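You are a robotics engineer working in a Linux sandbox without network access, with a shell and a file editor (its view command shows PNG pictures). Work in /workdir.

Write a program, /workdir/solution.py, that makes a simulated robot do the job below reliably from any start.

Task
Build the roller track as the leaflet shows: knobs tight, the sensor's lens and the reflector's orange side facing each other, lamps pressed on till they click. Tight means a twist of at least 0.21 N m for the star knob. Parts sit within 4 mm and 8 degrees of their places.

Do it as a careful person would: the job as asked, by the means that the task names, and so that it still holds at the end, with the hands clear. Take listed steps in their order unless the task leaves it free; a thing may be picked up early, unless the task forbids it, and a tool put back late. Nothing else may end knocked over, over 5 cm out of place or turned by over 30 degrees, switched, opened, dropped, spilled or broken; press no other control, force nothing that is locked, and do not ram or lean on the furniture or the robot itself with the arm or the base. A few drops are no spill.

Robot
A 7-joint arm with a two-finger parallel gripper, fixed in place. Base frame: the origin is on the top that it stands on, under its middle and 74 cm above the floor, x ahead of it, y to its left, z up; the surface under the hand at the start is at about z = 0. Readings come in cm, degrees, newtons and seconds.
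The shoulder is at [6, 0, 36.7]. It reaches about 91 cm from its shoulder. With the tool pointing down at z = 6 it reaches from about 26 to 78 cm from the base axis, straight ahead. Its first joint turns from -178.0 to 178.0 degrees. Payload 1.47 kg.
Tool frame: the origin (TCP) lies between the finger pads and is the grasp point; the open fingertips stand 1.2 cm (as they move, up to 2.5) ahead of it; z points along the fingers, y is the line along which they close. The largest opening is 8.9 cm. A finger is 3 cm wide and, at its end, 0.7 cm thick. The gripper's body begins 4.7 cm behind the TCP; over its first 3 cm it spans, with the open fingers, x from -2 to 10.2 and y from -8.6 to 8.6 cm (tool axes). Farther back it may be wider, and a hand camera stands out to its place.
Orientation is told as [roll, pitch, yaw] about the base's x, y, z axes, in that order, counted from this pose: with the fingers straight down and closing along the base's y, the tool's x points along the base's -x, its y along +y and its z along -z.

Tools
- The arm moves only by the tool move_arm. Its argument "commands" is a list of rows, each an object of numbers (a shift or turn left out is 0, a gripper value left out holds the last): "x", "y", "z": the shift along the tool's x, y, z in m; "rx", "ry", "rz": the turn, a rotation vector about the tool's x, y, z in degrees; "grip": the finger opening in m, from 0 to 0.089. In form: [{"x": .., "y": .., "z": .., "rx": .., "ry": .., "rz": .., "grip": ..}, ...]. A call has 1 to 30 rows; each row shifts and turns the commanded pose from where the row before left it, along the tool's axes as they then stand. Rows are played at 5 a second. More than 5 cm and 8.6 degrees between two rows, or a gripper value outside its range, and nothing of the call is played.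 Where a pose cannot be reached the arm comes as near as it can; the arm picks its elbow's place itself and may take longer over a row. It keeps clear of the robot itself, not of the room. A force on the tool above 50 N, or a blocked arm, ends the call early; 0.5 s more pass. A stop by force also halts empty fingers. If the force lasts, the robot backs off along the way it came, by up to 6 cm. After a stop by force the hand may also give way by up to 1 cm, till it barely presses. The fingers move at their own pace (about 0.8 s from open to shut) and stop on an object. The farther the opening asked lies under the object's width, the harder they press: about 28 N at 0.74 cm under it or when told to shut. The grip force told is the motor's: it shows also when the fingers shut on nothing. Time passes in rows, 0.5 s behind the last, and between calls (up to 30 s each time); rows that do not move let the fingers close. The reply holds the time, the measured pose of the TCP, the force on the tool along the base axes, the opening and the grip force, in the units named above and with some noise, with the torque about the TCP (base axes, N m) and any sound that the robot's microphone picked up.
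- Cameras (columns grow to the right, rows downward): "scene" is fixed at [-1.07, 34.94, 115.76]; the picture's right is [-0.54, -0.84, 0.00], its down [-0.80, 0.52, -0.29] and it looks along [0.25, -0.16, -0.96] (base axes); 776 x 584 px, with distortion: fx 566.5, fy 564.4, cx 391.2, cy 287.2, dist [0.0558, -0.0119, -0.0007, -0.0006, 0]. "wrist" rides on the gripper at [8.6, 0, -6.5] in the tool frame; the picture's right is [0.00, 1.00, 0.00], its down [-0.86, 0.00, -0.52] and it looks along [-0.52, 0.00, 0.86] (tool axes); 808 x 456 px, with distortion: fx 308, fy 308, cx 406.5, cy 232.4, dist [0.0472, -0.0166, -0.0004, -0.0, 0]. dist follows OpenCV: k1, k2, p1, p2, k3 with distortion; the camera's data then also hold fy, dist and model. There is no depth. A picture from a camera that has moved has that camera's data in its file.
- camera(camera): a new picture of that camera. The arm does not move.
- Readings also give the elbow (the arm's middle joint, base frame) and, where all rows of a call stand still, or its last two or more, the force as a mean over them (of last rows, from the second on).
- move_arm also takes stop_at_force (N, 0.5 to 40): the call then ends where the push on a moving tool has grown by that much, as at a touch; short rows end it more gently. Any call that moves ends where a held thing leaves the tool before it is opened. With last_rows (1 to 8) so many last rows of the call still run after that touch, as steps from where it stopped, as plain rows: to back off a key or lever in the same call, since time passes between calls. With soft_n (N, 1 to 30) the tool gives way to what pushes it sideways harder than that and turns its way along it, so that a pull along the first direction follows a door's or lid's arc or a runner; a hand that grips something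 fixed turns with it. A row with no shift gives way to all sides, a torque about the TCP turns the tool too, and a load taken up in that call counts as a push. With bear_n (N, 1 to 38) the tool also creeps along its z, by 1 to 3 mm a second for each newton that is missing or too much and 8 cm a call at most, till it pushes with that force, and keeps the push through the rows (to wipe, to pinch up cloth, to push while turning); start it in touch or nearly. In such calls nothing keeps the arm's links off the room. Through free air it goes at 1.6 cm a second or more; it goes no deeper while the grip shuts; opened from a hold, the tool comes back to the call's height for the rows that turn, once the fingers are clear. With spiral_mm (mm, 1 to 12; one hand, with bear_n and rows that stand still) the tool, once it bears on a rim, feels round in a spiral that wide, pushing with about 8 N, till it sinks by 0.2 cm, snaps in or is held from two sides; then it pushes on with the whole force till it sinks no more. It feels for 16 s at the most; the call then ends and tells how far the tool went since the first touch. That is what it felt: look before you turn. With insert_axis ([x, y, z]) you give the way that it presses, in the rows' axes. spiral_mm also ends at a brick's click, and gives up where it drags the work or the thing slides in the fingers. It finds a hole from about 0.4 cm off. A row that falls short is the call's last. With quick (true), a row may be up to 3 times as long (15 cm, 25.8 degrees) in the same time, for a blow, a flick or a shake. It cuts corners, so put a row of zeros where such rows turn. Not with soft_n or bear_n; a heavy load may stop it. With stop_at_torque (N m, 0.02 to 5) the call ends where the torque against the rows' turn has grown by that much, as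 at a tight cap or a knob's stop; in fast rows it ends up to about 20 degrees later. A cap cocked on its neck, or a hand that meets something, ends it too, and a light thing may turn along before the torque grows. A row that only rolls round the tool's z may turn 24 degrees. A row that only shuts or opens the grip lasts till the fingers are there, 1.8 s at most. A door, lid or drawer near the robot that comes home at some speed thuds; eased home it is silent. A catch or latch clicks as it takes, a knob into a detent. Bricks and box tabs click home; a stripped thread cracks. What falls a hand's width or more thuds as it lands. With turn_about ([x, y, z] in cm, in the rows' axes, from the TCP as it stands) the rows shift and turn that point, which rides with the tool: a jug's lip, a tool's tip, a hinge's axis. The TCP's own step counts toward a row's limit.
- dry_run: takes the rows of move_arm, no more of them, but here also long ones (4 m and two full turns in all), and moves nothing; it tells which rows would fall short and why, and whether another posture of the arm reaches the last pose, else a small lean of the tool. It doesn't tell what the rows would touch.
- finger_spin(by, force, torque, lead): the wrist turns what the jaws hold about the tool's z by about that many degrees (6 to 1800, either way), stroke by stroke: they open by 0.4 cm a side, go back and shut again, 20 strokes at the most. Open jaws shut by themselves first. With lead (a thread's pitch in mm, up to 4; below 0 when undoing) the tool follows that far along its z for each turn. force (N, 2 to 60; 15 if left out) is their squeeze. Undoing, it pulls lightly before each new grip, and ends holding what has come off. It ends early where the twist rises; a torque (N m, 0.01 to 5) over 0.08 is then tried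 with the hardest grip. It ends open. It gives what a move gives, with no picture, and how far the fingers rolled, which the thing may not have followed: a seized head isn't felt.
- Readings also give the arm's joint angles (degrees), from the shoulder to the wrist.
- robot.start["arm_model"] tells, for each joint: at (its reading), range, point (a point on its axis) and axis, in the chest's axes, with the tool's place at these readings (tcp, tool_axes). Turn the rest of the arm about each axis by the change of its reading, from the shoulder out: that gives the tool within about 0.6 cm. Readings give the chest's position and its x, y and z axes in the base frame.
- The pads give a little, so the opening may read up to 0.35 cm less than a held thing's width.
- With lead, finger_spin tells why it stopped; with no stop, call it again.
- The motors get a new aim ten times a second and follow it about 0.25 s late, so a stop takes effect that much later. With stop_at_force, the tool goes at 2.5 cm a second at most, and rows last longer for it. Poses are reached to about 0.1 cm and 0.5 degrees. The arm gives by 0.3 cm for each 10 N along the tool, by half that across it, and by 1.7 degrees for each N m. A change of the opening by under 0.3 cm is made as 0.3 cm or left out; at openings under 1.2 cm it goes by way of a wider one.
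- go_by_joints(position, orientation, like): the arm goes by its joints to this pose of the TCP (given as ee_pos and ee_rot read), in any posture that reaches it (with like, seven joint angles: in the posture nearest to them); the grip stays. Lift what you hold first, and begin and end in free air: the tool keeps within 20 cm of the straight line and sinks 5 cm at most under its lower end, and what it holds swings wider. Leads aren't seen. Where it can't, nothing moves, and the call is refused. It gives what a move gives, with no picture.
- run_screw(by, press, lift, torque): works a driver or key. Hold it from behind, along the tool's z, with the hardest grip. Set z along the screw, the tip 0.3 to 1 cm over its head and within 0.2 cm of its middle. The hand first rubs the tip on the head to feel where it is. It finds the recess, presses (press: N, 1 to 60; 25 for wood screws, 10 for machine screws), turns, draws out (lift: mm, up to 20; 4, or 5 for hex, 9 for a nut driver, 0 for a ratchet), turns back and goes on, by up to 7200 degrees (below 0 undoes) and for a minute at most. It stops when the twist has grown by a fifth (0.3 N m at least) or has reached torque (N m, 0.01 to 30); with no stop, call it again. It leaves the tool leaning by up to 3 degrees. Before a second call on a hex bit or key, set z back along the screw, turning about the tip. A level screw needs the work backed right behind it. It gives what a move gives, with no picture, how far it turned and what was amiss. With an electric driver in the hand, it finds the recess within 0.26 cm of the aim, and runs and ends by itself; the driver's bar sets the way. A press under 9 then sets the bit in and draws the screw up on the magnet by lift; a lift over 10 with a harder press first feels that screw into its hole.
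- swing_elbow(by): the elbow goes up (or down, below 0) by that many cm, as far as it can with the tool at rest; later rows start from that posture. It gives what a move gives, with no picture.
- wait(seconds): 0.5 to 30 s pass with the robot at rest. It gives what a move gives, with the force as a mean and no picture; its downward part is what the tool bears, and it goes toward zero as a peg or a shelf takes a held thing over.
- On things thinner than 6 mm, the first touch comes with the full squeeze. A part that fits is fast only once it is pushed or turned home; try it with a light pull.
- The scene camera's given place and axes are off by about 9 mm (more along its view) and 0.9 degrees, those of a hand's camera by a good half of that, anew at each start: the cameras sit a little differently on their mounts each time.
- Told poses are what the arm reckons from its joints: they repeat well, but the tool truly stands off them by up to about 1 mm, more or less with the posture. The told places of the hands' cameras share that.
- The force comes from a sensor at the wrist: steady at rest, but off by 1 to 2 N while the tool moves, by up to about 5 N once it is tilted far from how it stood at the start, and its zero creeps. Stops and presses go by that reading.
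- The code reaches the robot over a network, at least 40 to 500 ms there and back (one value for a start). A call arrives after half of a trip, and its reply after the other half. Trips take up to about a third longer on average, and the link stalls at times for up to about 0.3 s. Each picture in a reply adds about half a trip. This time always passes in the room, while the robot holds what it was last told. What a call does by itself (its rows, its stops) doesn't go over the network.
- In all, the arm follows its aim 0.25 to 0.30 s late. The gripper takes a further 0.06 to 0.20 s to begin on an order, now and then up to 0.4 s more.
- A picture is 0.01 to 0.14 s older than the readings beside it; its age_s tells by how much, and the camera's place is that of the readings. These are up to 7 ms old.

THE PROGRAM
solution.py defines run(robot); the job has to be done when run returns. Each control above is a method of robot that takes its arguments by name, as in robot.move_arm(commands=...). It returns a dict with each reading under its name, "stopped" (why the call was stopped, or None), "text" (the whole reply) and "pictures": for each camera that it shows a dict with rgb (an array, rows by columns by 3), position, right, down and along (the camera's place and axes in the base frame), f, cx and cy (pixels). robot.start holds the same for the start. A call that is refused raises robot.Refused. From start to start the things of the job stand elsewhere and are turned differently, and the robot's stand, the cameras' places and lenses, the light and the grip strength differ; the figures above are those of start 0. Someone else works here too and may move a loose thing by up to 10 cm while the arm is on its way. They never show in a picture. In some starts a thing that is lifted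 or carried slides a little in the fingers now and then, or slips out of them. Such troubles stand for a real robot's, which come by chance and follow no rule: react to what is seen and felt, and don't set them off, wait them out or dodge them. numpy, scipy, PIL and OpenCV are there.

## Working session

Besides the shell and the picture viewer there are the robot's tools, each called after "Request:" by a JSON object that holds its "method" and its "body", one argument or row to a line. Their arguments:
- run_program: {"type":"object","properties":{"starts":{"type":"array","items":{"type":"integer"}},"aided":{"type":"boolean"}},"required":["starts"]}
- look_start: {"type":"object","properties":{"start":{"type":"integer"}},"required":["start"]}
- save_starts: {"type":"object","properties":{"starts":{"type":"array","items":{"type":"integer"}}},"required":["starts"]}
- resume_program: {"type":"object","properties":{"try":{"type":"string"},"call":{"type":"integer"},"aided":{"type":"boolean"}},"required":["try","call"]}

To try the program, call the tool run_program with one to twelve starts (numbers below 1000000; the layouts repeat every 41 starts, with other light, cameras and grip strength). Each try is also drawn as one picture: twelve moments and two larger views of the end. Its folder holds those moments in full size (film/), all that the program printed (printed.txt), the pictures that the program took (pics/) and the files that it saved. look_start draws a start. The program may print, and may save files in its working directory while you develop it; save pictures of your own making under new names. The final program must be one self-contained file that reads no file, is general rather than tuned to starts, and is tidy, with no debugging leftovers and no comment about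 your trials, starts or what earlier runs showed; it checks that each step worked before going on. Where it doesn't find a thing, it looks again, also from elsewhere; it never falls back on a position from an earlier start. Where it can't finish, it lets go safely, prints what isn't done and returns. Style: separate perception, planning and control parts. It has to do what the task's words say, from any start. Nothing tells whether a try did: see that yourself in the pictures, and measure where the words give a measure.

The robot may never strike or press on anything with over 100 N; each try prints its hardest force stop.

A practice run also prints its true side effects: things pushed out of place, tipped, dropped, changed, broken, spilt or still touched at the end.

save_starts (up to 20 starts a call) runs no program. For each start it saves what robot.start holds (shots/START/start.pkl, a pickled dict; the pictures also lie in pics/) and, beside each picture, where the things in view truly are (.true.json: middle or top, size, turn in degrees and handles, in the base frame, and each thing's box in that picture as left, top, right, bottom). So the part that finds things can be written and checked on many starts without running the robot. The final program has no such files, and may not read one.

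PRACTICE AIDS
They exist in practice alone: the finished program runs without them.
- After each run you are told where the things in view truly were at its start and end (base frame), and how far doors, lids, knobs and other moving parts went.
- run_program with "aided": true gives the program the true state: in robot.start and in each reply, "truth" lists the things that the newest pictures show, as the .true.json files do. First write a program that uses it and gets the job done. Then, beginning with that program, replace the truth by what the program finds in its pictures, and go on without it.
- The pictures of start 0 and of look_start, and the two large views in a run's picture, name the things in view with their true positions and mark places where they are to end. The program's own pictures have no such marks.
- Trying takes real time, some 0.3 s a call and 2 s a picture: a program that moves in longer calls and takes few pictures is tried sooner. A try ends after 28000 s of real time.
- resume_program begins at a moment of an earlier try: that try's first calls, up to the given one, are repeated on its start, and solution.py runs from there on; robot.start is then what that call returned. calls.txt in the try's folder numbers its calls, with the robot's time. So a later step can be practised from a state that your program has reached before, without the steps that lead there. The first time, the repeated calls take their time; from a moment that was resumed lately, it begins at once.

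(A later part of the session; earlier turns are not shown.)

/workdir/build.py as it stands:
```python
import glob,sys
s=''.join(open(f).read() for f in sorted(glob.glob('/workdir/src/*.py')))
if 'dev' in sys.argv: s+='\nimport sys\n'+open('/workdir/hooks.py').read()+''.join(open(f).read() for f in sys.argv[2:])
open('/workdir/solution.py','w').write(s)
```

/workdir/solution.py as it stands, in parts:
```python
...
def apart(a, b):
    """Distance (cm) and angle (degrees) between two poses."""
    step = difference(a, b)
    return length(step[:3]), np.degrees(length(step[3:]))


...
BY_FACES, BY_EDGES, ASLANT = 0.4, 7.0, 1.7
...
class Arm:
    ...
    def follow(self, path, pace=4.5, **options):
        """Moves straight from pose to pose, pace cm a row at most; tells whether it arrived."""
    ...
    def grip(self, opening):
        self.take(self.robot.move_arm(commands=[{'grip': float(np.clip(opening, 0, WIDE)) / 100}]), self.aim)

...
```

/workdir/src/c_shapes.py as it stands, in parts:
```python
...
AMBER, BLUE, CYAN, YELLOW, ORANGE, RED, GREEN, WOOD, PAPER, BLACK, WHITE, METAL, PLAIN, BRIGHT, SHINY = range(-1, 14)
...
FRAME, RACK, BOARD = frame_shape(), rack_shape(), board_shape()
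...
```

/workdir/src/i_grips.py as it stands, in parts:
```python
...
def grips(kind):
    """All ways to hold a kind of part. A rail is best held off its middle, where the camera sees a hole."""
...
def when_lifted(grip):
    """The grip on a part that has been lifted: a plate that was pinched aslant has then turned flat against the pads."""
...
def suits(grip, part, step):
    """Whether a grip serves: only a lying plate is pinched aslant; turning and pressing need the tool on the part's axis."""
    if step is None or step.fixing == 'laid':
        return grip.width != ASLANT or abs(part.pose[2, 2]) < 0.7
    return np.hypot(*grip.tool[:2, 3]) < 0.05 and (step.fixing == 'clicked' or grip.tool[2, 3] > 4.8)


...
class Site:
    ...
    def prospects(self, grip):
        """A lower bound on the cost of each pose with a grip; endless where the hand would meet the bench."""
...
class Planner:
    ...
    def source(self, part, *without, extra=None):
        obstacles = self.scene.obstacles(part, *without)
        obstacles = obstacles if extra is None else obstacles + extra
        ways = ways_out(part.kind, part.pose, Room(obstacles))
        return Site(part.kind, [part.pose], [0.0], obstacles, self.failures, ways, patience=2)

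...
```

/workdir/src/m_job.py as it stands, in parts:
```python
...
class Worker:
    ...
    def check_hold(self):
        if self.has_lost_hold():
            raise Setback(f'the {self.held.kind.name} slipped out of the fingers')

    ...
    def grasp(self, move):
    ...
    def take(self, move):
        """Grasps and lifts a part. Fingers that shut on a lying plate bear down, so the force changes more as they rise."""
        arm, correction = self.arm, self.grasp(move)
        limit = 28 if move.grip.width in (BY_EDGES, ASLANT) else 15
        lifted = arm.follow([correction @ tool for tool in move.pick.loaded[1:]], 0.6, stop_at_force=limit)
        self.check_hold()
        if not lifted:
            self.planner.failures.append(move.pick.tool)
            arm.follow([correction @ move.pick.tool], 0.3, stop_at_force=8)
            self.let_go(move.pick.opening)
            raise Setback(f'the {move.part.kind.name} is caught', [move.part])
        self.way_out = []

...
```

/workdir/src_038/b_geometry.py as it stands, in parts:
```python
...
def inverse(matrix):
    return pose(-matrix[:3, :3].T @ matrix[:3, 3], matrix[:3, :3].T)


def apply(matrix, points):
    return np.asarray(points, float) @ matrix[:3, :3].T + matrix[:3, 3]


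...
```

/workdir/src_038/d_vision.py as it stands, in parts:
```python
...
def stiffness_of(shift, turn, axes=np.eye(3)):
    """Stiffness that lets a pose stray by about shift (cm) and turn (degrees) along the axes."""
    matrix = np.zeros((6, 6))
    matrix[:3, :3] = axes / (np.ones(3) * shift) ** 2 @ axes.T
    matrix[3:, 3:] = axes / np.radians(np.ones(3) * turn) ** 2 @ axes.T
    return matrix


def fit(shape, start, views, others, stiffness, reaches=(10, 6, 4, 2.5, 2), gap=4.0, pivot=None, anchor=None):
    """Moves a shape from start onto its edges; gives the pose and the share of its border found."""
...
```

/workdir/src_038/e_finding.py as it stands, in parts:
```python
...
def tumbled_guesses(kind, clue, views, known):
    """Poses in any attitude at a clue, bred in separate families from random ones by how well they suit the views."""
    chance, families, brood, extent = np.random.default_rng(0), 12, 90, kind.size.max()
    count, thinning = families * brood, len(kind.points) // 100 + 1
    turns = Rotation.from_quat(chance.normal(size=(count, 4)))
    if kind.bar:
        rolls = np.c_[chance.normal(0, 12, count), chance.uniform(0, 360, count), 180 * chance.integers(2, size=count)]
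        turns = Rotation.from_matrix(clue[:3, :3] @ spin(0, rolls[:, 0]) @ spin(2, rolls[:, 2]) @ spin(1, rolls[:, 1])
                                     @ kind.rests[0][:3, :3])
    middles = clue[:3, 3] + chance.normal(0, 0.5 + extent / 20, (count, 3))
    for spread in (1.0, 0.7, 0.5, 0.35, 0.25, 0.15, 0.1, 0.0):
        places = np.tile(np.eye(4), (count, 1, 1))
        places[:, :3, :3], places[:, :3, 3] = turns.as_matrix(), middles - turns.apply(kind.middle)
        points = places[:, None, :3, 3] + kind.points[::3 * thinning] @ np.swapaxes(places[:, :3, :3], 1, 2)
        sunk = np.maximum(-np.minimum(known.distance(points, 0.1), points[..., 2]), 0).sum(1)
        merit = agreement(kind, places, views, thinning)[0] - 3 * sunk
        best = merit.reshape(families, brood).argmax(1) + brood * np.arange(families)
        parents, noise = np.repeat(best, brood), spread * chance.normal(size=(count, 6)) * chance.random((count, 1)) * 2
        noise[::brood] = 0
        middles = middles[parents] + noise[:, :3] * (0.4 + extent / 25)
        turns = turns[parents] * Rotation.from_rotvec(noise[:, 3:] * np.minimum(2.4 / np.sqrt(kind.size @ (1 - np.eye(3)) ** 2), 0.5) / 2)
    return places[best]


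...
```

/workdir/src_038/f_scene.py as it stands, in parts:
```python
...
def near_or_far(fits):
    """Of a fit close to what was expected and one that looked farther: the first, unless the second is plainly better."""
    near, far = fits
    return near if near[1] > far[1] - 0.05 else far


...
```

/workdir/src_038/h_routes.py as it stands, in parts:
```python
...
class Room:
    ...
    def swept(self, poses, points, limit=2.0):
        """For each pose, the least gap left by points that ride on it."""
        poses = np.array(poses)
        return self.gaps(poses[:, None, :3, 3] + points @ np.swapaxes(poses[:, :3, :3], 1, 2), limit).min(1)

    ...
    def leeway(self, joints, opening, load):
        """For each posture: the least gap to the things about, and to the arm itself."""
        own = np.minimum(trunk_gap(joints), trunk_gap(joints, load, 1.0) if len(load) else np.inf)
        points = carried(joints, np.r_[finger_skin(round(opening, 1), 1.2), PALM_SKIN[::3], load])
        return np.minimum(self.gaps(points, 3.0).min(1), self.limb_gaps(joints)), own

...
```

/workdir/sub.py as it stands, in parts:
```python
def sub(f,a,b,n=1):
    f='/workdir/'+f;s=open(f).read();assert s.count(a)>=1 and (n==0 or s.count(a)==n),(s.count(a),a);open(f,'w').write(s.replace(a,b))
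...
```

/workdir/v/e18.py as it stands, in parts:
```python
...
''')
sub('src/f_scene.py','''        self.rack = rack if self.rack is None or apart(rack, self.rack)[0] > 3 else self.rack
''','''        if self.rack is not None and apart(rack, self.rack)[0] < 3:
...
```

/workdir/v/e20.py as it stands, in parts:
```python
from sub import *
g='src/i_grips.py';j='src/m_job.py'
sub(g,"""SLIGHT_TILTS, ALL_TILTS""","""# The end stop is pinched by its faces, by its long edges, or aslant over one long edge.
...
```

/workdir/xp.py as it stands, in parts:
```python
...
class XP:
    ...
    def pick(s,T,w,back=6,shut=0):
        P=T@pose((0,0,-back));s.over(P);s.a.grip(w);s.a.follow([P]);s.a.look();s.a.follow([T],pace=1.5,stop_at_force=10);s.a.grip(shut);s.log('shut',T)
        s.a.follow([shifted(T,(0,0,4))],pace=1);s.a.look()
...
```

```bash
cd /workdir; grep -v "  frame " runs/041_start127/log.txt | cut -c1-230
```

```text
     0 #0    start
     0 #1    ADVANCE end stop
     0 #1     planned True cpu 136.37
     0 #1     MOVE SHOVE top=True end stop at [15.3  5.4  3.4] by [ 2.  -2.2  0. ] lean 10 cost 3.1
   731 #5      refit approach end stop score 0.67 moved [0.05 0.21] err [ 0.01 -0.06  0.13]
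   738 #7          move_arm {'bear_n': 5, 'soft_n': 3} [15.1   0.72  7.2 ] w 0.0 F [0.2, -0.2, 0.2] None [] [] , 20.2, -14.0] elbow: [18.4, -11.51, 61.2] joints allow a turn about the tool's z of: [210.0, -220.0] chest position: [
   741 #8          move_arm {'bear_n': 5, 'soft_n': 12} [18.59  0.92  4.83] w 0.0 F [-0.6, 0.1, 0.5] None [] [] , 20.5, -13.3] elbow: [20.7, -13.6, 58.71] joints allow a turn about the tool's z of: [220.0, -220.0] chest position: 
   745 #9     look_again ['end stop'] [18.38  5.27  3.43]
   760 #22     search 5 views cpu 3.94 [('end stop', [15.5, 6.1, 0.5], 0.0, 0.74)]  []
   760 #22   ADVANCE end stop
   760 #22    MOVE SHOVE top=True end stop at [15.5  6.1  0.5] by [8.3 5.6 0. ] lean 15 cost 3.3
   797 #27     refit approach end stop score 0.71 moved [0.02 0.32] err [-0.06  0.03  0.12]
   804 #29         move_arm {'bear_n': 5, 'soft_n': 3} [15.75 10.85  3.23] w 0.0 F [-0.8, 1.0, 5.6] None [] []  -38.8] elbow: [26.69, -7.5, 56.79] joints allow a turn about the tool's z of: [270.0, -160.0] chest position: [0.0, 0.
   811 #30         move_arm {'bear_n': 5, 'soft_n': 12} [17.48 19.39  3.1 ] w 0.0 F [-3.1, -2.6, 6.4] None [] [] -34.4] elbow: [29.58, -5.81, 53.91] joints allow a turn about the tool's z of: [250.0, -160.0] chest position: [0.0, 
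   813 #31         move_arm {'bear_n': 5, 'soft_n': 12} [17.69 21.15  3.08] w 0.0 F [-3.5, -1.8, 6.8] None [] [] , -34.1] elbow: [30.1, -5.5, 53.32] joints allow a turn about the tool's z of: [250.0, -160.0] chest position: [0.0, 
   817 #32    look_again ['end stop'] [17.34 15.89  0.54]
   835 #46     search 5 views cpu 1.02 [('end stop', [17.6, 16.2, 0.2], 0.0, 0.78)]  []
   835 #46   ADVANCE end stop
   835 #46    MOVE end stop at [17.6 16.2  0.2] -> [ 1. 27.  3.] lean 0,0 cost 11.4,1.2,14.1 op 8.8,8.8 ways 4
   846 #51     refit approach end stop score 0.74 moved [0.1  0.38] err [-0.04 -0.04  0.02]
   855 #55     grasped w 6.99
   863 #58     held score 0.41 shift [-0.03  0.01  0.  ] turn [-0.01  0.2  -0.21] err [-0.08  0.1   0.25]
   865 #60     held score 0.6 shift [0.19 0.01 0.  ] turn [-0.03 -1.36 -0.25] err [-0.02 -0.06  0.33]
   868 #62     held score 0.65 shift [-0.    0.01  0.  ] turn [-0.03 -0.03 -0.04] err [ 0.04 -0.08  0.33]
   871 #64         move_arm {'stop_at_force': 7} [ 7.85 27.55  4.68] w 6.99 F [-0.1, -0.4, -0.2] stopped in row 7: the force on the tool changed by as much as was asked; the commanded pos [] [] 
   871 #64     lowered, above 0.23
   876 #67     refit as_left end stop score 0.73 moved [0.2  0.41] err [-0.07  0.05  0.01]
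   876 #67   ADVANCE end stop
   876 #67    MOVE end stop at [ 1.1 27.5  3. ] -> end stop lean 52,0 cost 3.3,14.7,0.2 op 2.5,2.2 ways 2
   883 #71     refit approach end stop score 0.86 moved [0.1  1.31] err [0.03 0.07 0.01]
   889 #73     grasped w 1.12
   898 #75         move_arm {'stop_at_force': 8} [ 1.19 31.24  5.98] w 0.4 F [-2.4, -3.0, -0.9] stopped in row 25: the force on the tool changed by as much as was asked; the commanded po [] [] 
   900 #76   SETBACK the end stop is caught  [('end stop', array([ 1.2, 27.9,  3.5]))]
   903 #77    look_again ['end stop'] [ 1.18 27.89  3.54]
   927 #96     search 5 views cpu 5.87 [('end stop', [1.4, 23.9, 1.6], -0.37, 0.79)]  []
   927 #96   ADVANCE end stop
   927 #96    MOVE SHOVE top=False end stop at [ 1.4 23.9  1.6] by [ 7.2 -7.   0. ] lean 0 cost 0.0
   962 #100    refit approach end stop score 0.77 moved [0.06 0.4 ] err [-0.01  0.02  0.02]
   980 #104   look_again ['end stop'] [11.39 24.02  1.61]
   994 #116    search 5 views cpu 3.72 [('end stop', [2.1, 23.9, 0.2], -0.0, 0.72)]  []
   994 #116  CAP
  1003 #118  END frame [ 29.3  -16.62  -0.  ] -44.97
```

```bash
cd /workdir; cat > v/e21.py <<'E'
from sub import *
j='src/m_job.py'
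sub(j,'''        """Grasps and lifts a part. Fingers that shut on a lying plate bear down, so the force changes more as they rise."""
        arm, correction = self.arm, self.grasp(move)
        limit = 28 if move.grip.width in (BY_EDGES, ASLANT) else 15
        lifted = arm.follow([correction @ tool for tool in move.pick.loaded[1:]], 0.6, stop_at_force=limit)
        self.check_hold()
        if not lifted:
''','''        """Grasps and lifts a part. Fingers that shut on a lying plate bear down, and the arm springs back as they rise."""
        arm, correction = self.arm, self.grasp(move)
        way = [correction @ tool for tool in move.pick.loaded[1:]]
        arm.follow(way, 0.6, stop_at_force=25 if move.grip.width in (BY_EDGES, ASLANT) else 15)
        self.check_hold()
        if arm.stopped or apart(arm.tool, way[-1])[0] > 2:
''')
E
PYTHONPATH=.:$PYTHONPATH python3 v/e21.py; python3 build.py; for n in 976 1408 1887 2085 2365; do sed -n "$((n-1)),$((n+1))p" solution.py; echo; done; sed -n 1,20p solution.py; grep -n "AMBER" src/*.py; cat v/all.sh; cat v/plan.py | head -40
```

```text
        middles = middles[parents] + noise[:, :3] * (0.4 + extent / 25)
        turns = turns[parents] * Rotation.from_rotvec(noise[:, 3:] * np.minimum(2.4 / np.sqrt(kind.size @ (1 - np.eye(3)) ** 2), 0.5) / 2)
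    return places[best]

        place, score = near_or_far(fit(FRAME, start, [view], others, stiffness_of((0.2, 0.2, 0.08), (0.1, 0.1, 0.15)), reaches,
                                       4.0, apply(inverse(self.frame), spot)) for reaches in ((5, 3, 2, 2), (12, 8, 5, 3, 2, 2)))
        return place if score > 0.2 else start

            poses = [step @ inverse(hub) for step in along([motion @ hub for motion in way], 0.4)]
            if all(apart(end @ hub, other[2] @ hub)[0] > 1.5 for other in found) and room.swept(poses, points, 0.5).min() > slack:
                found.append(way)

        options = [(grip, source.prospects(grip).min()) for grip in grips(part.kind) if suits(grip, part, step)]
        options = [(grip, here, target.prospects(when_lifted(grip)).min()) for grip, here in options if here < np.inf and source.ways]
        best, bound = None, np.inf

        passed = None if arrived or (apart(arm.tool, tool)[1] > 25 and not self.held) else slide(arm.joints, [tool])
        if passed is not None and np.abs(passed[-1] - joints).max() < 45 and room.leeway(passed, arm.opening, load)[0].min() > 1:
            arrived = arm.follow([tool], 2.0, stop_at_force=15)

"""Builds the roller track that the leaflet shows.

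Parts of this file: geometry and the shapes of the kit; perception (pictures to poses);
planning (grips, views and free paths); control (the arm); the job itself.
Lengths are in cm. A pose is a 4 x 4 matrix in the robot's base frame.
"""
import collections
import contextlib
import functools
import itertools
import re

import cv2
import numpy as np
from scipy import ndimage
from scipy.sparse.csgraph import dijkstra
from scipy.spatial.transform import Rotation


# ======================================================================================
src/c_shapes.py:7:AMBER, BLUE, CYAN, YELLOW, ORANGE, RED, GREEN, WOOD, PAPER, BLACK, WHITE, METAL, PLAIN, BRIGHT, SHINY = range(-1, 14)
src/c_shapes.py:174:                                              box((0.57, 0.61), around(0, 1.4), (5.02, 7.82), AMBER)),
src/c_shapes.py:175:                 [BRIGHT, ORANGE], [UPRIGHT, *ON_A_SIDE, UPSIDE_DOWN], mark=AMBER)
src/d_vision.py:10:           AMBER: (27, 12, 0.58, 2)}
cd /workdir; S=$1; shift; L=${@:-$(seq 0 29)}; A=""; B=""; i=0; for n in $L; do if [ $((i%2)) = 0 ]; then A="$A $n"; else B="$B $n"; fi; i=$((i+1)); done
./py $S $A > v/o1 2>&1 & ./py $S $B > v/o2 2>&1; wait; cat v/o1 v/o2
from dev import *
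def lean(T): return int(round(angle_between(T[:3,2],-Z)))
def cost(m): return m.grip.cost+m.pick.cost+m.drop.cost
def show(m,t):
    if not isinstance(m,Move): return f'SHOVE({m.part.kind.name[:4]} top={m.on_top} c{m.pick.cost:.1f} {(m.place-m.part.pose)[:2,3].round()} {t:.0f}s)'
    return f"{m.part.kind.name[:4]}{'>'+m.step.name[-1] if m.step else '_park'}[{lean(m.pick.tool)},{lean(m.drop.tool)} c{cost(m):.0f}{' side' if len(m.pick.loaded)>2 else ''}{' flip' if abs(m.pick.loaded_joints[4]-m.drop.loaded_joints[4])>110 else ''}{'' if t<6 else ' %.0fs'%t}]"
import signal
def _to(*a): raise TimeoutError
signal.signal(signal.SIGALRM,_to)
if __name__=='__main__':
  for n in sys.argv[1:]:
    sc=loadscene(n);pl=Planner(sc);t0=time.time();out=[];q=np.array([92.6,-41.9,-60.5,118.0,-35.7,86.4,-137.9]);moves=0
    def do(m,t):
        global q,moves
        s=show(m,time.time()-t);moves+=1
        if not isinstance(m,Move): out.append(s);m.part.pose=m.place;m.part.clear=False;return
        if Room(sc.obstacles()).route(q,m.pick.empty_joints,m.pick.opening) is None: s+='!NOROUTE1'
        if Room(sc.obstacles(m.part)).route(m.pick.loaded_joints,m.drop.loaded_joints,m.grip.width,apply(inverse(m.grip.tool),m.part.kind.points[::3])) is None: s+='!NOROUTE2';savescene(sc,f'{n}_nr');print(n,m.step and STEPS.index(m.step),m.pick.loaded_joints.round(),m.drop.loaded_joints.round(),m.pick.tool[:3,3],m.drop.tool[:3,3]);pickle.dump((m.pick.loaded_joints,m.drop.loaded_joints,m.grip.width,apply(inverse(m.grip.tool),m.part.kind.points[::3]),sc.obstacles(m.part).fields()),open(f'v/nr{n}.pkl','wb'))
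        if os.environ.get('V'): print('   ',s,m.part.middle(),m.drop.place[:3,3],m.drop.place[:3,2],m.grip.width)
        q=m.drop.empty_joints;m.part.pose=m.drop.place;m.part.step=m.step;m.part.clear=True
        if (not m.step and m.part.kind is not KNOB) or cost(m)>(8 if m.step else 14) or '!' in s or 's]' in s: out.append(s)
    stop=False
    for st in STEPS:
        if stop: break
        for k in range(7):
            t=time.time();signal.alarm(120)
            try: m=pl.clearing_move(st) or pl.next_move(st)
            except TimeoutError: m=None;stop=True
            signal.alarm(0)
            if not m: savescene(sc,f'{n}_{STEPS.index(st)}');out.append(f'**NONE {st.name} {STEPS.index(st)} {time.time()-t:.0f}s');break
            if k==1 and st.kind is not KNOB: savescene(sc,f'{n}_{STEPS.index(st)}')
            signal.alarm(20)
            try: do(m,t)
            except TimeoutError: out.append('SLOWROUTE '+show(m,0));stop=True;break
            signal.alarm(0)
            if sc.fitted(st): break
        else: out.append(f'**LOOP {st.name}')
    print(n,' '.join(out),f'{moves} moves {time.time()-t0:.0f}s',flush=True)
```

```bash
cd /workdir; cat src/d_vision.py | sed -n 1,150p; grep -n "paint" src/b_geometry.py src/e_finding.py
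```

```text
# ======================================================================================
# Perception: pictures, colours and the fitting of shapes to edges
# ======================================================================================

# Paint: hue (degrees), its tolerance, least and greatest saturation.
COLOURS = {BLUE: (221, 16, 0.30, 2), CYAN: (202, 10, 0.40, 2), YELLOW: (45, 9, 0.56, 2),
           ORANGE: (22, 9, 0.66, 2), RED: (1, 12, 0.48, 2), GREEN: (133, 20, 0.24, 2), WOOD: (32, 9, 0.26, 0.66),
           AMBER: (27, 12, 0.58, 2)}


def ramp(value, zero, one):
    return np.clip((value - zero) / (one - zero), 0, 1)


def sample(image, pixels):
    """Values of an image at pixel positions given in an array of any shape."""
    flat = pixels.reshape(-1, 2).astype(np.float32)
    rows = -(-len(flat) // 1024)
    grid = np.resize(flat, (rows, 1024, 2))
    values = cv2.remap(image, grid, None, cv2.INTER_LINEAR, borderMode=cv2.BORDER_REPLICATE)
    return values.reshape(rows * 1024, -1)[:len(flat)].reshape(pixels.shape[:-1] + image.shape[2:])


class Camera:
    """What is learnt about a camera: how it truly sits, and how the grey table looks in it."""

    def __init__(self):
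        self.mount = np.eye(4)
        self.grey = None
        self.calibrated = False

    def balance(self, pictures):
        pixels = np.concatenate([cv2.blur(rgb, (5, 5))[::4, ::4].reshape(-1, 3) for rgb in pictures]) + 1.0
        pixels = pixels[pixels.mean(1) > 0.6 * np.median(pixels)]
        tint = np.log(pixels / pixels.mean(1, keepdims=True))
        centre = np.zeros(3)
        for reach in (0.25, 0.12, 0.06, 0.04):
            close = length(tint - centre) < reach
            centre = np.median(tint[close], axis=0)
        self.grey = np.median(pixels[close], axis=0)


class View:
    """One picture, with the pose that it was taken from."""

    def __init__(self, picture, camera, tool=None, opening=None):
        self.rgb, self.camera, self.tool, self.opening = np.ascontiguousarray(picture['rgb']), camera, tool, opening
        axes = Rotation.from_matrix(np.array([picture['right'], picture['down'], picture['along']]).T)
        self.told = pose(picture['position'], axes.as_matrix())
        self.slack = np.zeros(6)
        self.focal = np.array([picture['f'], picture.get('fy', picture['f'])])
        self.middle = np.array([picture['cx'], picture['cy']])
        self.bend = np.array(picture.get('dist', np.zeros(5)), float)
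        self.size = np.array(self.rgb.shape[1::-1])
        self.maps, self.telling = {}, {}
        self.depth = self.behind = None
        self.update()

    def update(self):
        self.pose = nudged(self.told @ self.camera.mount, self.slack)
        self.eye = self.pose[:3, 3]

    def project(self, points):
        local = (points - self.eye) @ self.pose[:3, :3]
        depth = np.maximum(local[..., 2], 1e-3)
        x, y = local[..., 0] / depth, local[..., 1] / depth
        square = np.minimum(x * x + y * y, 2.8)
        k1, k2, p1, p2, k3 = self.bend
        scale = 1 + square * (k1 + square * (k2 + square * k3))
        skew = np.where(square < 2.8, 1.0, 0.0)
        return self.middle + self.focal * np.stack([x * scale + skew * (2 * p1 * x * y + p2 * (square + 2 * x * x)),
                                                    y * scale + skew * (2 * p2 * x * y + p1 * (square + 2 * y * y))], -1)

    def rays(self, pixels):
        matrix = np.array([[self.focal[0], 0, self.middle[0]], [0, self.focal[1], self.middle[1]], [0, 0, 1]])
        flat = cv2.undistortPoints(np.array(pixels, float).reshape(-1, 1, 2), matrix, self.bend).reshape(-1, 2)
        return unit(np.c_[flat, np.ones(len(flat))]) @ self.pose[:3, :3].T

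    def shows(self, pixels, border=3):
        """Whether pixels lie in the picture; before calibration, the fingers' corner is left out."""
        column, row, (width, height) = pixels[..., 0], pixels[..., 1], self.size
        inside = (column > border) & (column < width - 1 - border) & (row > border) & (row < height - 1 - border)
        if self.tool is not None and not self.camera.calibrated:
            inside &= (row < 0.55 * height) | (np.abs(column / width - 0.5) < 0.07)
        return inside

    def fingers(self, grow=0.12):
        if self.tool is None or not self.camera.calibrated:
            return FRAME[:0]
        return finger_shapes(self.opening, grow).at(nudged(self.tool, np.r_[self.slack[:3], 0, 0, 0]))

    def image(self):
        """The picture, slightly smoothed, in units of the table's grey."""
        if 'image' not in self.maps:
            self.maps['image'] = cv2.GaussianBlur((self.rgb / self.camera.grey).astype(np.float32), (0, 0), 0.7)
        return self.maps['image']

    def likeness(self, paint, pixels):
        """How well the colours at pixels go with a paint, from 0 to 1."""
        if paint not in self.maps:
            self.maps[paint] = np.round(255 * self.paint_map(paint)).astype(np.uint8)
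        return sample(self.maps[paint], pixels) / np.float32(255)

    def paint_map(self, paint):
        hue, saturation, value = cv2.split(cv2.cvtColor(self.image(), cv2.COLOR_RGB2HSV))
        saturation = saturation * value / (value + 0.04)
        if paint in COLOURS:
            middle, spread, low, high = COLOURS[paint]
            return (ramp(np.abs(wrapped(hue - middle)), spread + 3, spread - 3) * ramp(value, 0.08, 0.18)
                    * ramp(saturation, low - 0.07, low + 0.07) * ramp(saturation, high + 0.07, high - 0.07))
        if paint == BLACK:
            return ramp(value, 0.62, 0.38) * ramp(saturation * value, 0.17, 0.09)
        if paint == WHITE:
            return ramp(saturation, 0.36, 0.2) * ramp(value, 0.3, 0.5)
        if paint == PAPER:
            red, _, blue = cv2.split(cv2.blur(self.image(), (3, 3)))
            warmth = (red - blue) / (value + 0.05)
            return ramp(warmth, 0.005, 0.04) * ramp(warmth, 0.22, 0.15)
        if paint == BRIGHT:
            window = int(4000 / max(self.eye[2], 16)) | 1
            usual = cv2.medianBlur(np.clip(value * 100, 1, 255).astype(np.uint8), window) / 100
            return ramp(value / np.maximum(usual, 0.95 * np.median(value)), 1.08, 1.25) * ramp(saturation, 0.3, 0.18)
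        size = 0.3 * self.focal[0] / self.eye[2]
        change = np.hypot(*np.gradient(cv2.GaussianBlur(np.log(value + 0.1), (0, 0), size / 2))) * size
        return ramp(cv2.GaussianBlur(change, (0, 0), size), 0.04, 0.14) * ramp(saturation * value, 0.25, 0.12)

    def learn_backdrop(self, known):
        """Notes how far the known things are, and their paints, at every third pixel."""
        columns, rows = np.meshgrid(*(np.arange(1, size, 3) for size in self.size))
        solid = known + self.fingers(0.2)
        strips = np.array_split(self.rays(np.stack([columns, rows], -1)), 8)
        depth, piece, _ = map(np.concatenate, zip(*(solid.cast(self.eye, strip) for strip in strips)))
        self.depth = ndimage.minimum_filter(depth.reshape(rows.shape), 2)
        self.behind = np.where(piece < 0, PLAIN, solid.paint[piece]).reshape(rows.shape)
        self.telling = {}

    def reaches(self, points):
        """Whether points are in the picture and in front of the backdrop; their pixels and backdrop cells."""
        pixels = self.project(points)
        row, column = (np.clip(pixels[..., 1 - i] / 3, 0, size - 1).astype(int) for i, size in enumerate(self.depth.shape))
        ahead = length(points - self.eye) < self.depth[row, column] + 0.6
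        return self.shows(pixels) & ahead, pixels, (row, column)

    def testimony(self, points, paint):
        """How much the view has to say on whether points bear a paint, and what it says."""
        if paint not in self.telling:
            alike = [PAPER, paint] + ([METAL, BLACK] if paint in (BRIGHT, SHINY) else [])
            self.telling[paint] = ~ndimage.maximum_filter(np.isin(self.behind, alike), 3)
src/b_geometry.py:103:    """A union of painted boxes and cylinders; a cylinder's axis is its own z."""
src/b_geometry.py:105:    def __init__(self, round_, centre, axes, half, paint):
src/b_geometry.py:106:        self.round, self.centre, self.axes, self.half, self.paint = round_, centre, axes, half, paint
src/b_geometry.py:109:        return self.round, self.centre, self.axes, self.half, self.paint
src/b_geometry.py:121:        return Solid(self.round, apply(matrix, self.centre), matrix[:3, :3] @ self.axes, self.half, self.paint)
src/b_geometry.py:210:        """Points on the outer surface, with their normals and paints."""
src/b_geometry.py:211:        points, normals, paints = [], [], []
src/b_geometry.py:212:        for tube, centre, axes, half, paint in zip(*self.fields()):
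src/b_geometry.py:228:            paints.append(np.full(len(points[-1]), paint))
src/b_geometry.py:229:        points, normals, paints = map(np.concatenate, (points, normals, paints))
src/b_geometry.py:231:        return points[outer], normals[outer], paints[outer]
src/b_geometry.py:243:def box(xs, ys, zs, paint):
src/b_geometry.py:246:    return Solid(np.array([False]), ends.mean(1)[None], np.eye(3)[None], half[None], np.array([paint]))
src/b_geometry.py:249:def rod(radius, zs, paint, at=(0, 0)):
src/b_geometry.py:252:    return Solid(np.array([True]), centre, np.eye(3)[None], half, np.array([paint]))
src/e_finding.py:22:    def evidence(self, views, paint, height):
src/e_finding.py:23:        """For each cell, the share of the views that show the paint there at this height."""
src/e_finding.py:26:            weight, like = view.testimony(points, paint)
src/e_finding.py:110:    """For each pose of a part: how much its paints speak for it, and the share of them that is seen."""
src/e_finding.py:113:    for paint in np.unique(kind.paints):
src/e_finding.py:114:        cue = {WHITE: BRIGHT, METAL: SHINY}.get(paint, paint)
src/e_finding.py:116:            chosen = np.nonzero(kind.paints == paint)[0][::thinning]
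src/e_finding.py:133:    """Spots where the paints suggest a part of this kind, as flat poses, the likeliest first."""
src/e_finding.py:216:    paints = agreement(kind, place[None], views)[1][0]
src/e_finding.py:218:    return place, edges * ramp(paints, 0.15, 0.6) * ramp(sunk, 1.1, 0.5)
src/e_finding.py:309:        old &= ~((contour.paints < WOOD) & contour.own).any(1)
```

```bash
cd /workdir; grep -n "\.mark\|range(-1" src/*.py; cat > v/e22.py <<'E'
from sub import *
sub('src/c_shapes.py',"AMBER, BLUE, CYAN, YELLOW, ORANGE, RED, GREEN, WOOD, PAPER, BLACK, WHITE, METAL, PLAIN, BRIGHT, SHINY = range(-1, 14)",
"""BLUE, CYAN, YELLOW, ORANGE, RED, GREEN, WOOD, PAPER, BLACK, WHITE, METAL, PLAIN, BRIGHT, SHINY, AMBER = range(15)
VIVID = (BLUE, CYAN, YELLOW, ORANGE, RED, GREEN, AMBER)""")
sub('src/e_finding.py',"(contour.paints < WOOD)","np.isin(contour.paints, VIVID)")
sub('src/e_finding.py',"""        turns = turns[parents] * Rotation.from_rotvec(noise[:, 3:] * np.minimum(2.4 / np.sqrt(kind.size @ (1 - np.eye(3)) ** 2), 0.5) / 2)
""","""        turns = turns[parents] * Rotation.from_rotvec(noise[:, 3:] * sway)
""")
sub('src/e_finding.py',"""    for spread in (1.0, 0.7, 0.5, 0.35, 0.25, 0.15, 0.1, 0.0):
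""","""    sway = np.minimum(1.2 / np.sqrt(kind.size @ (1 - np.eye(3))), 0.25)
    for spread in (1.0, 0.7, 0.5, 0.35, 0.25, 0.15, 0.1, 0.0):
""")
sub('src/f_scene.py',"""        place, score = near_or_far(fit(FRAME, start, [view], others, stiffness_of((0.2, 0.2, 0.08), (0.1, 0.1, 0.15)), reaches,
                                       4.0, apply(inverse(self.frame), spot)) for reaches in ((5, 3, 2, 2), (12, 8, 5, 3, 2, 2)))
""","""        stiffness, hub = stiffness_of((0.2, 0.2, 0.08), (0.1, 0.1, 0.15)), apply(inverse(self.frame), spot)
        place, score = near_or_far(fit(FRAME, start, [view], others, stiffness, reaches, 4.0, hub)
                                   for reaches in ((5, 3, 2, 2), (12, 8, 5, 3, 2, 2)))
""")
sub('src/i_grips.py',"""            if all(apart(end @ hub, other[2] @ hub)[0] > 1.5 for other in found) and room.swept(poses, points, 0.5).min() > slack:
""","""            new = all(apart(end @ hub, other[2] @ hub)[0] > 1.5 for other in found)
            if new and room.swept(poses, points, 0.5).min() > slack:
""")
sub('src/i_grips.py',"""        options = [(grip, source.prospects(grip).min()) for grip in grips(part.kind) if suits(grip, part, step)]
        options = [(grip, here, target.prospects(when_lifted(grip)).min()) for grip, here in options if here < np.inf and source.ways]
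""","""        options = [(grip, source.prospects(grip).min()) for grip in grips(part.kind) if source.ways and suits(grip, part, step)]
        options = [(grip, here, target.prospects(when_lifted(grip)).min()) for grip, here in options if here < np.inf]
""")
sub('src/m_job.py',"""        if passed is not None and np.abs(passed[-1] - joints).max() < 45 and room.leeway(passed, arm.opening, load)[0].min() > 1:
""","""        alike = passed is not None and np.abs(passed[-1] - joints).max() < 45
        if alike and room.leeway(passed, arm.opening, load)[0].min() > 1:
""")
E
PYTHONPATH=.:$PYTHONPATH python3 v/e22.py; python3 v/lint.py; python3 -c "
import numpy as np
s=np.array([.4,17.6,7.]);print(np.minimum(2.4/np.sqrt(s@(1-np.eye(3))**2),.5)/2,np.minimum(1.2/np.sqrt(s@(1-np.eye(3))),.25))"
time bash v/all.sh v/plan.py 4 8 11 19 21 22; head -20 v/det.py
```

```text
src/c_shapes.py:7:AMBER, BLUE, CYAN, YELLOW, ORANGE, RED, GREEN, WOOD, PAPER, BLACK, WHITE, METAL, PLAIN, BRIGHT, SHINY = range(-1, 14)
src/c_shapes.py:133:        self.round, self.bar, self.mark = round_, bar, mark
src/e_finding.py:82:                       for x in range(13, 31) for y in range(-12, 13) for yaw in range(-24, 25, 3)])
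src/e_finding.py:161:    steps = np.arange(-1.2, 1.3, 0.6)
src/e_finding.py:260:    standing = [i for i in order if kind.mark is not None and places[i][2, 2] > 0.99][:1]
src/e_finding.py:268:    lying_head = kind.mark is not None and abs(place[2, 2]) < 0.9
src/f_scene.py:14:        self.front_known = kind.mark is None
src/f_scene.py:26:    front = (kind.paints == kind.mark) & (kind.normals[:, 0] > 0.9)
src/f_scene.py:31:        weight, marked = view.testimony(points, kind.mark)
src/f_scene.py:141:                plain = kind.mark is None or (part.front_known and part.pose[2, 2] > 0.99)
src/f_scene.py:163:                if part.kind.mark is not None:
src/g_kinematics.py:35:    last = np.arange(-174.0, 175.0, 2.0)
src/i_grips.py:17:SLIGHT_TILTS, ALL_TILTS = (0, -12, 12, -25, 25, -40, 40), range(-180, 180, 10)
dups []
unused ['run']
attrs never read set()
long [] lines 2758
[0.24194335 0.25       0.25      ] [0.24194335 0.25       0.25      ]
4 stee>1[2,2 c3 11s] star_park[31,60 c16] 24 moves 30s
11 brak>8[16,12 c9 7s] guid>l[0,0 c10 flip] 25 moves 39s
21 red _park[0,0 c0] brak>8[26,25 c9 flip] star_park[44,50 c14] gree_park[40,50 c11] 25 moves 20s
8 stee>1[2,2 c4 8s] guid>l[12,12 c11] gree_park[40,50 c9] red _park[40,50 c9] 25 moves 25s
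19 brak_park[33,25 c17] sens_park[41,50 c13] 25 moves 22s
22 red _park[0,0 c1] star_park[36,60 c17] star_park[36,60 c17] 27 moves 31s
from dev import *
def report(n,sc,t):
    tr=truths(n);out=[]
    for kind in KINDS:
        tk=[np.array(x['centre']) for x in tr if kind.name.split()[-1] in x['name'] and kind.name[:5] in x['name']+kind.name[:5]*(not kind.bar)]
        res=[]
        for p in sc.loose(kind):
            d=min((length(p.middle()-x) for x in tk),default=9)
            if p.score<.6 or .35<d<3 or (d>=3 and len(tk)>=kind.count): res.append(f'{p.score:.2f}'+(f'({d:.1f})' if d<3 else f'(?{p.middle().round().astype(int)})'))
        lost=[x.round().astype(int) for x in tk if all(length(p.middle()-x)>3 for q in [0] for p in sc.loose() if p.kind.name[-4:]==kind.name[-4:])]
        if res or sc.missing(kind) or lost: out.append(f"{kind.name[:6]} {'**' if sc.missing(kind) else ''}{' '.join(res).replace('0.','.')}{' LOST'+str(lost).replace('array','') if lost else ''}")
    print(n,' | '.join(out),f'{time.time()-t:.0f}s',flush=True)
def detect(n):
    F,views=survey(n);t=time.time();sc=Scene(F);sc.find_furniture(views);sc.search(views,[]);report(n,sc,t);return sc
if __name__=='__main__':
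    for n in map(int,sys.argv[1:]): savescene(detect(n),n)
real	1m29.184s
user	2m44.819s
sys	0m0.264s
```

```bash
cd /workdir; time bash v/all.sh v/det.py 1 19 23 28; python3 build.py; cp -r src src_042; cp solution.py final_042.py; python3 -c "import ast;ast.parse(open('solution.py').read())"; grep -n "truth\|open(\|pickle\|import os" solution.py
```

```text
1 end st .72(.4) | red la .60(?[ 38 -10   2]) 21s
23 end st .49(.2) | sensor .58(.1) 30s
19 brake  .40(.2) | end st .59(.1) 26s
28 end st .49(.2) 18s
1645:    def way_into_the_open(self, tool, opening, load):
2346:        for tool in room.way_into_the_open(arm.aim, arm.opening, load):
real	0m51.891s
user	1m34.815s
sys	0m1.113s
```

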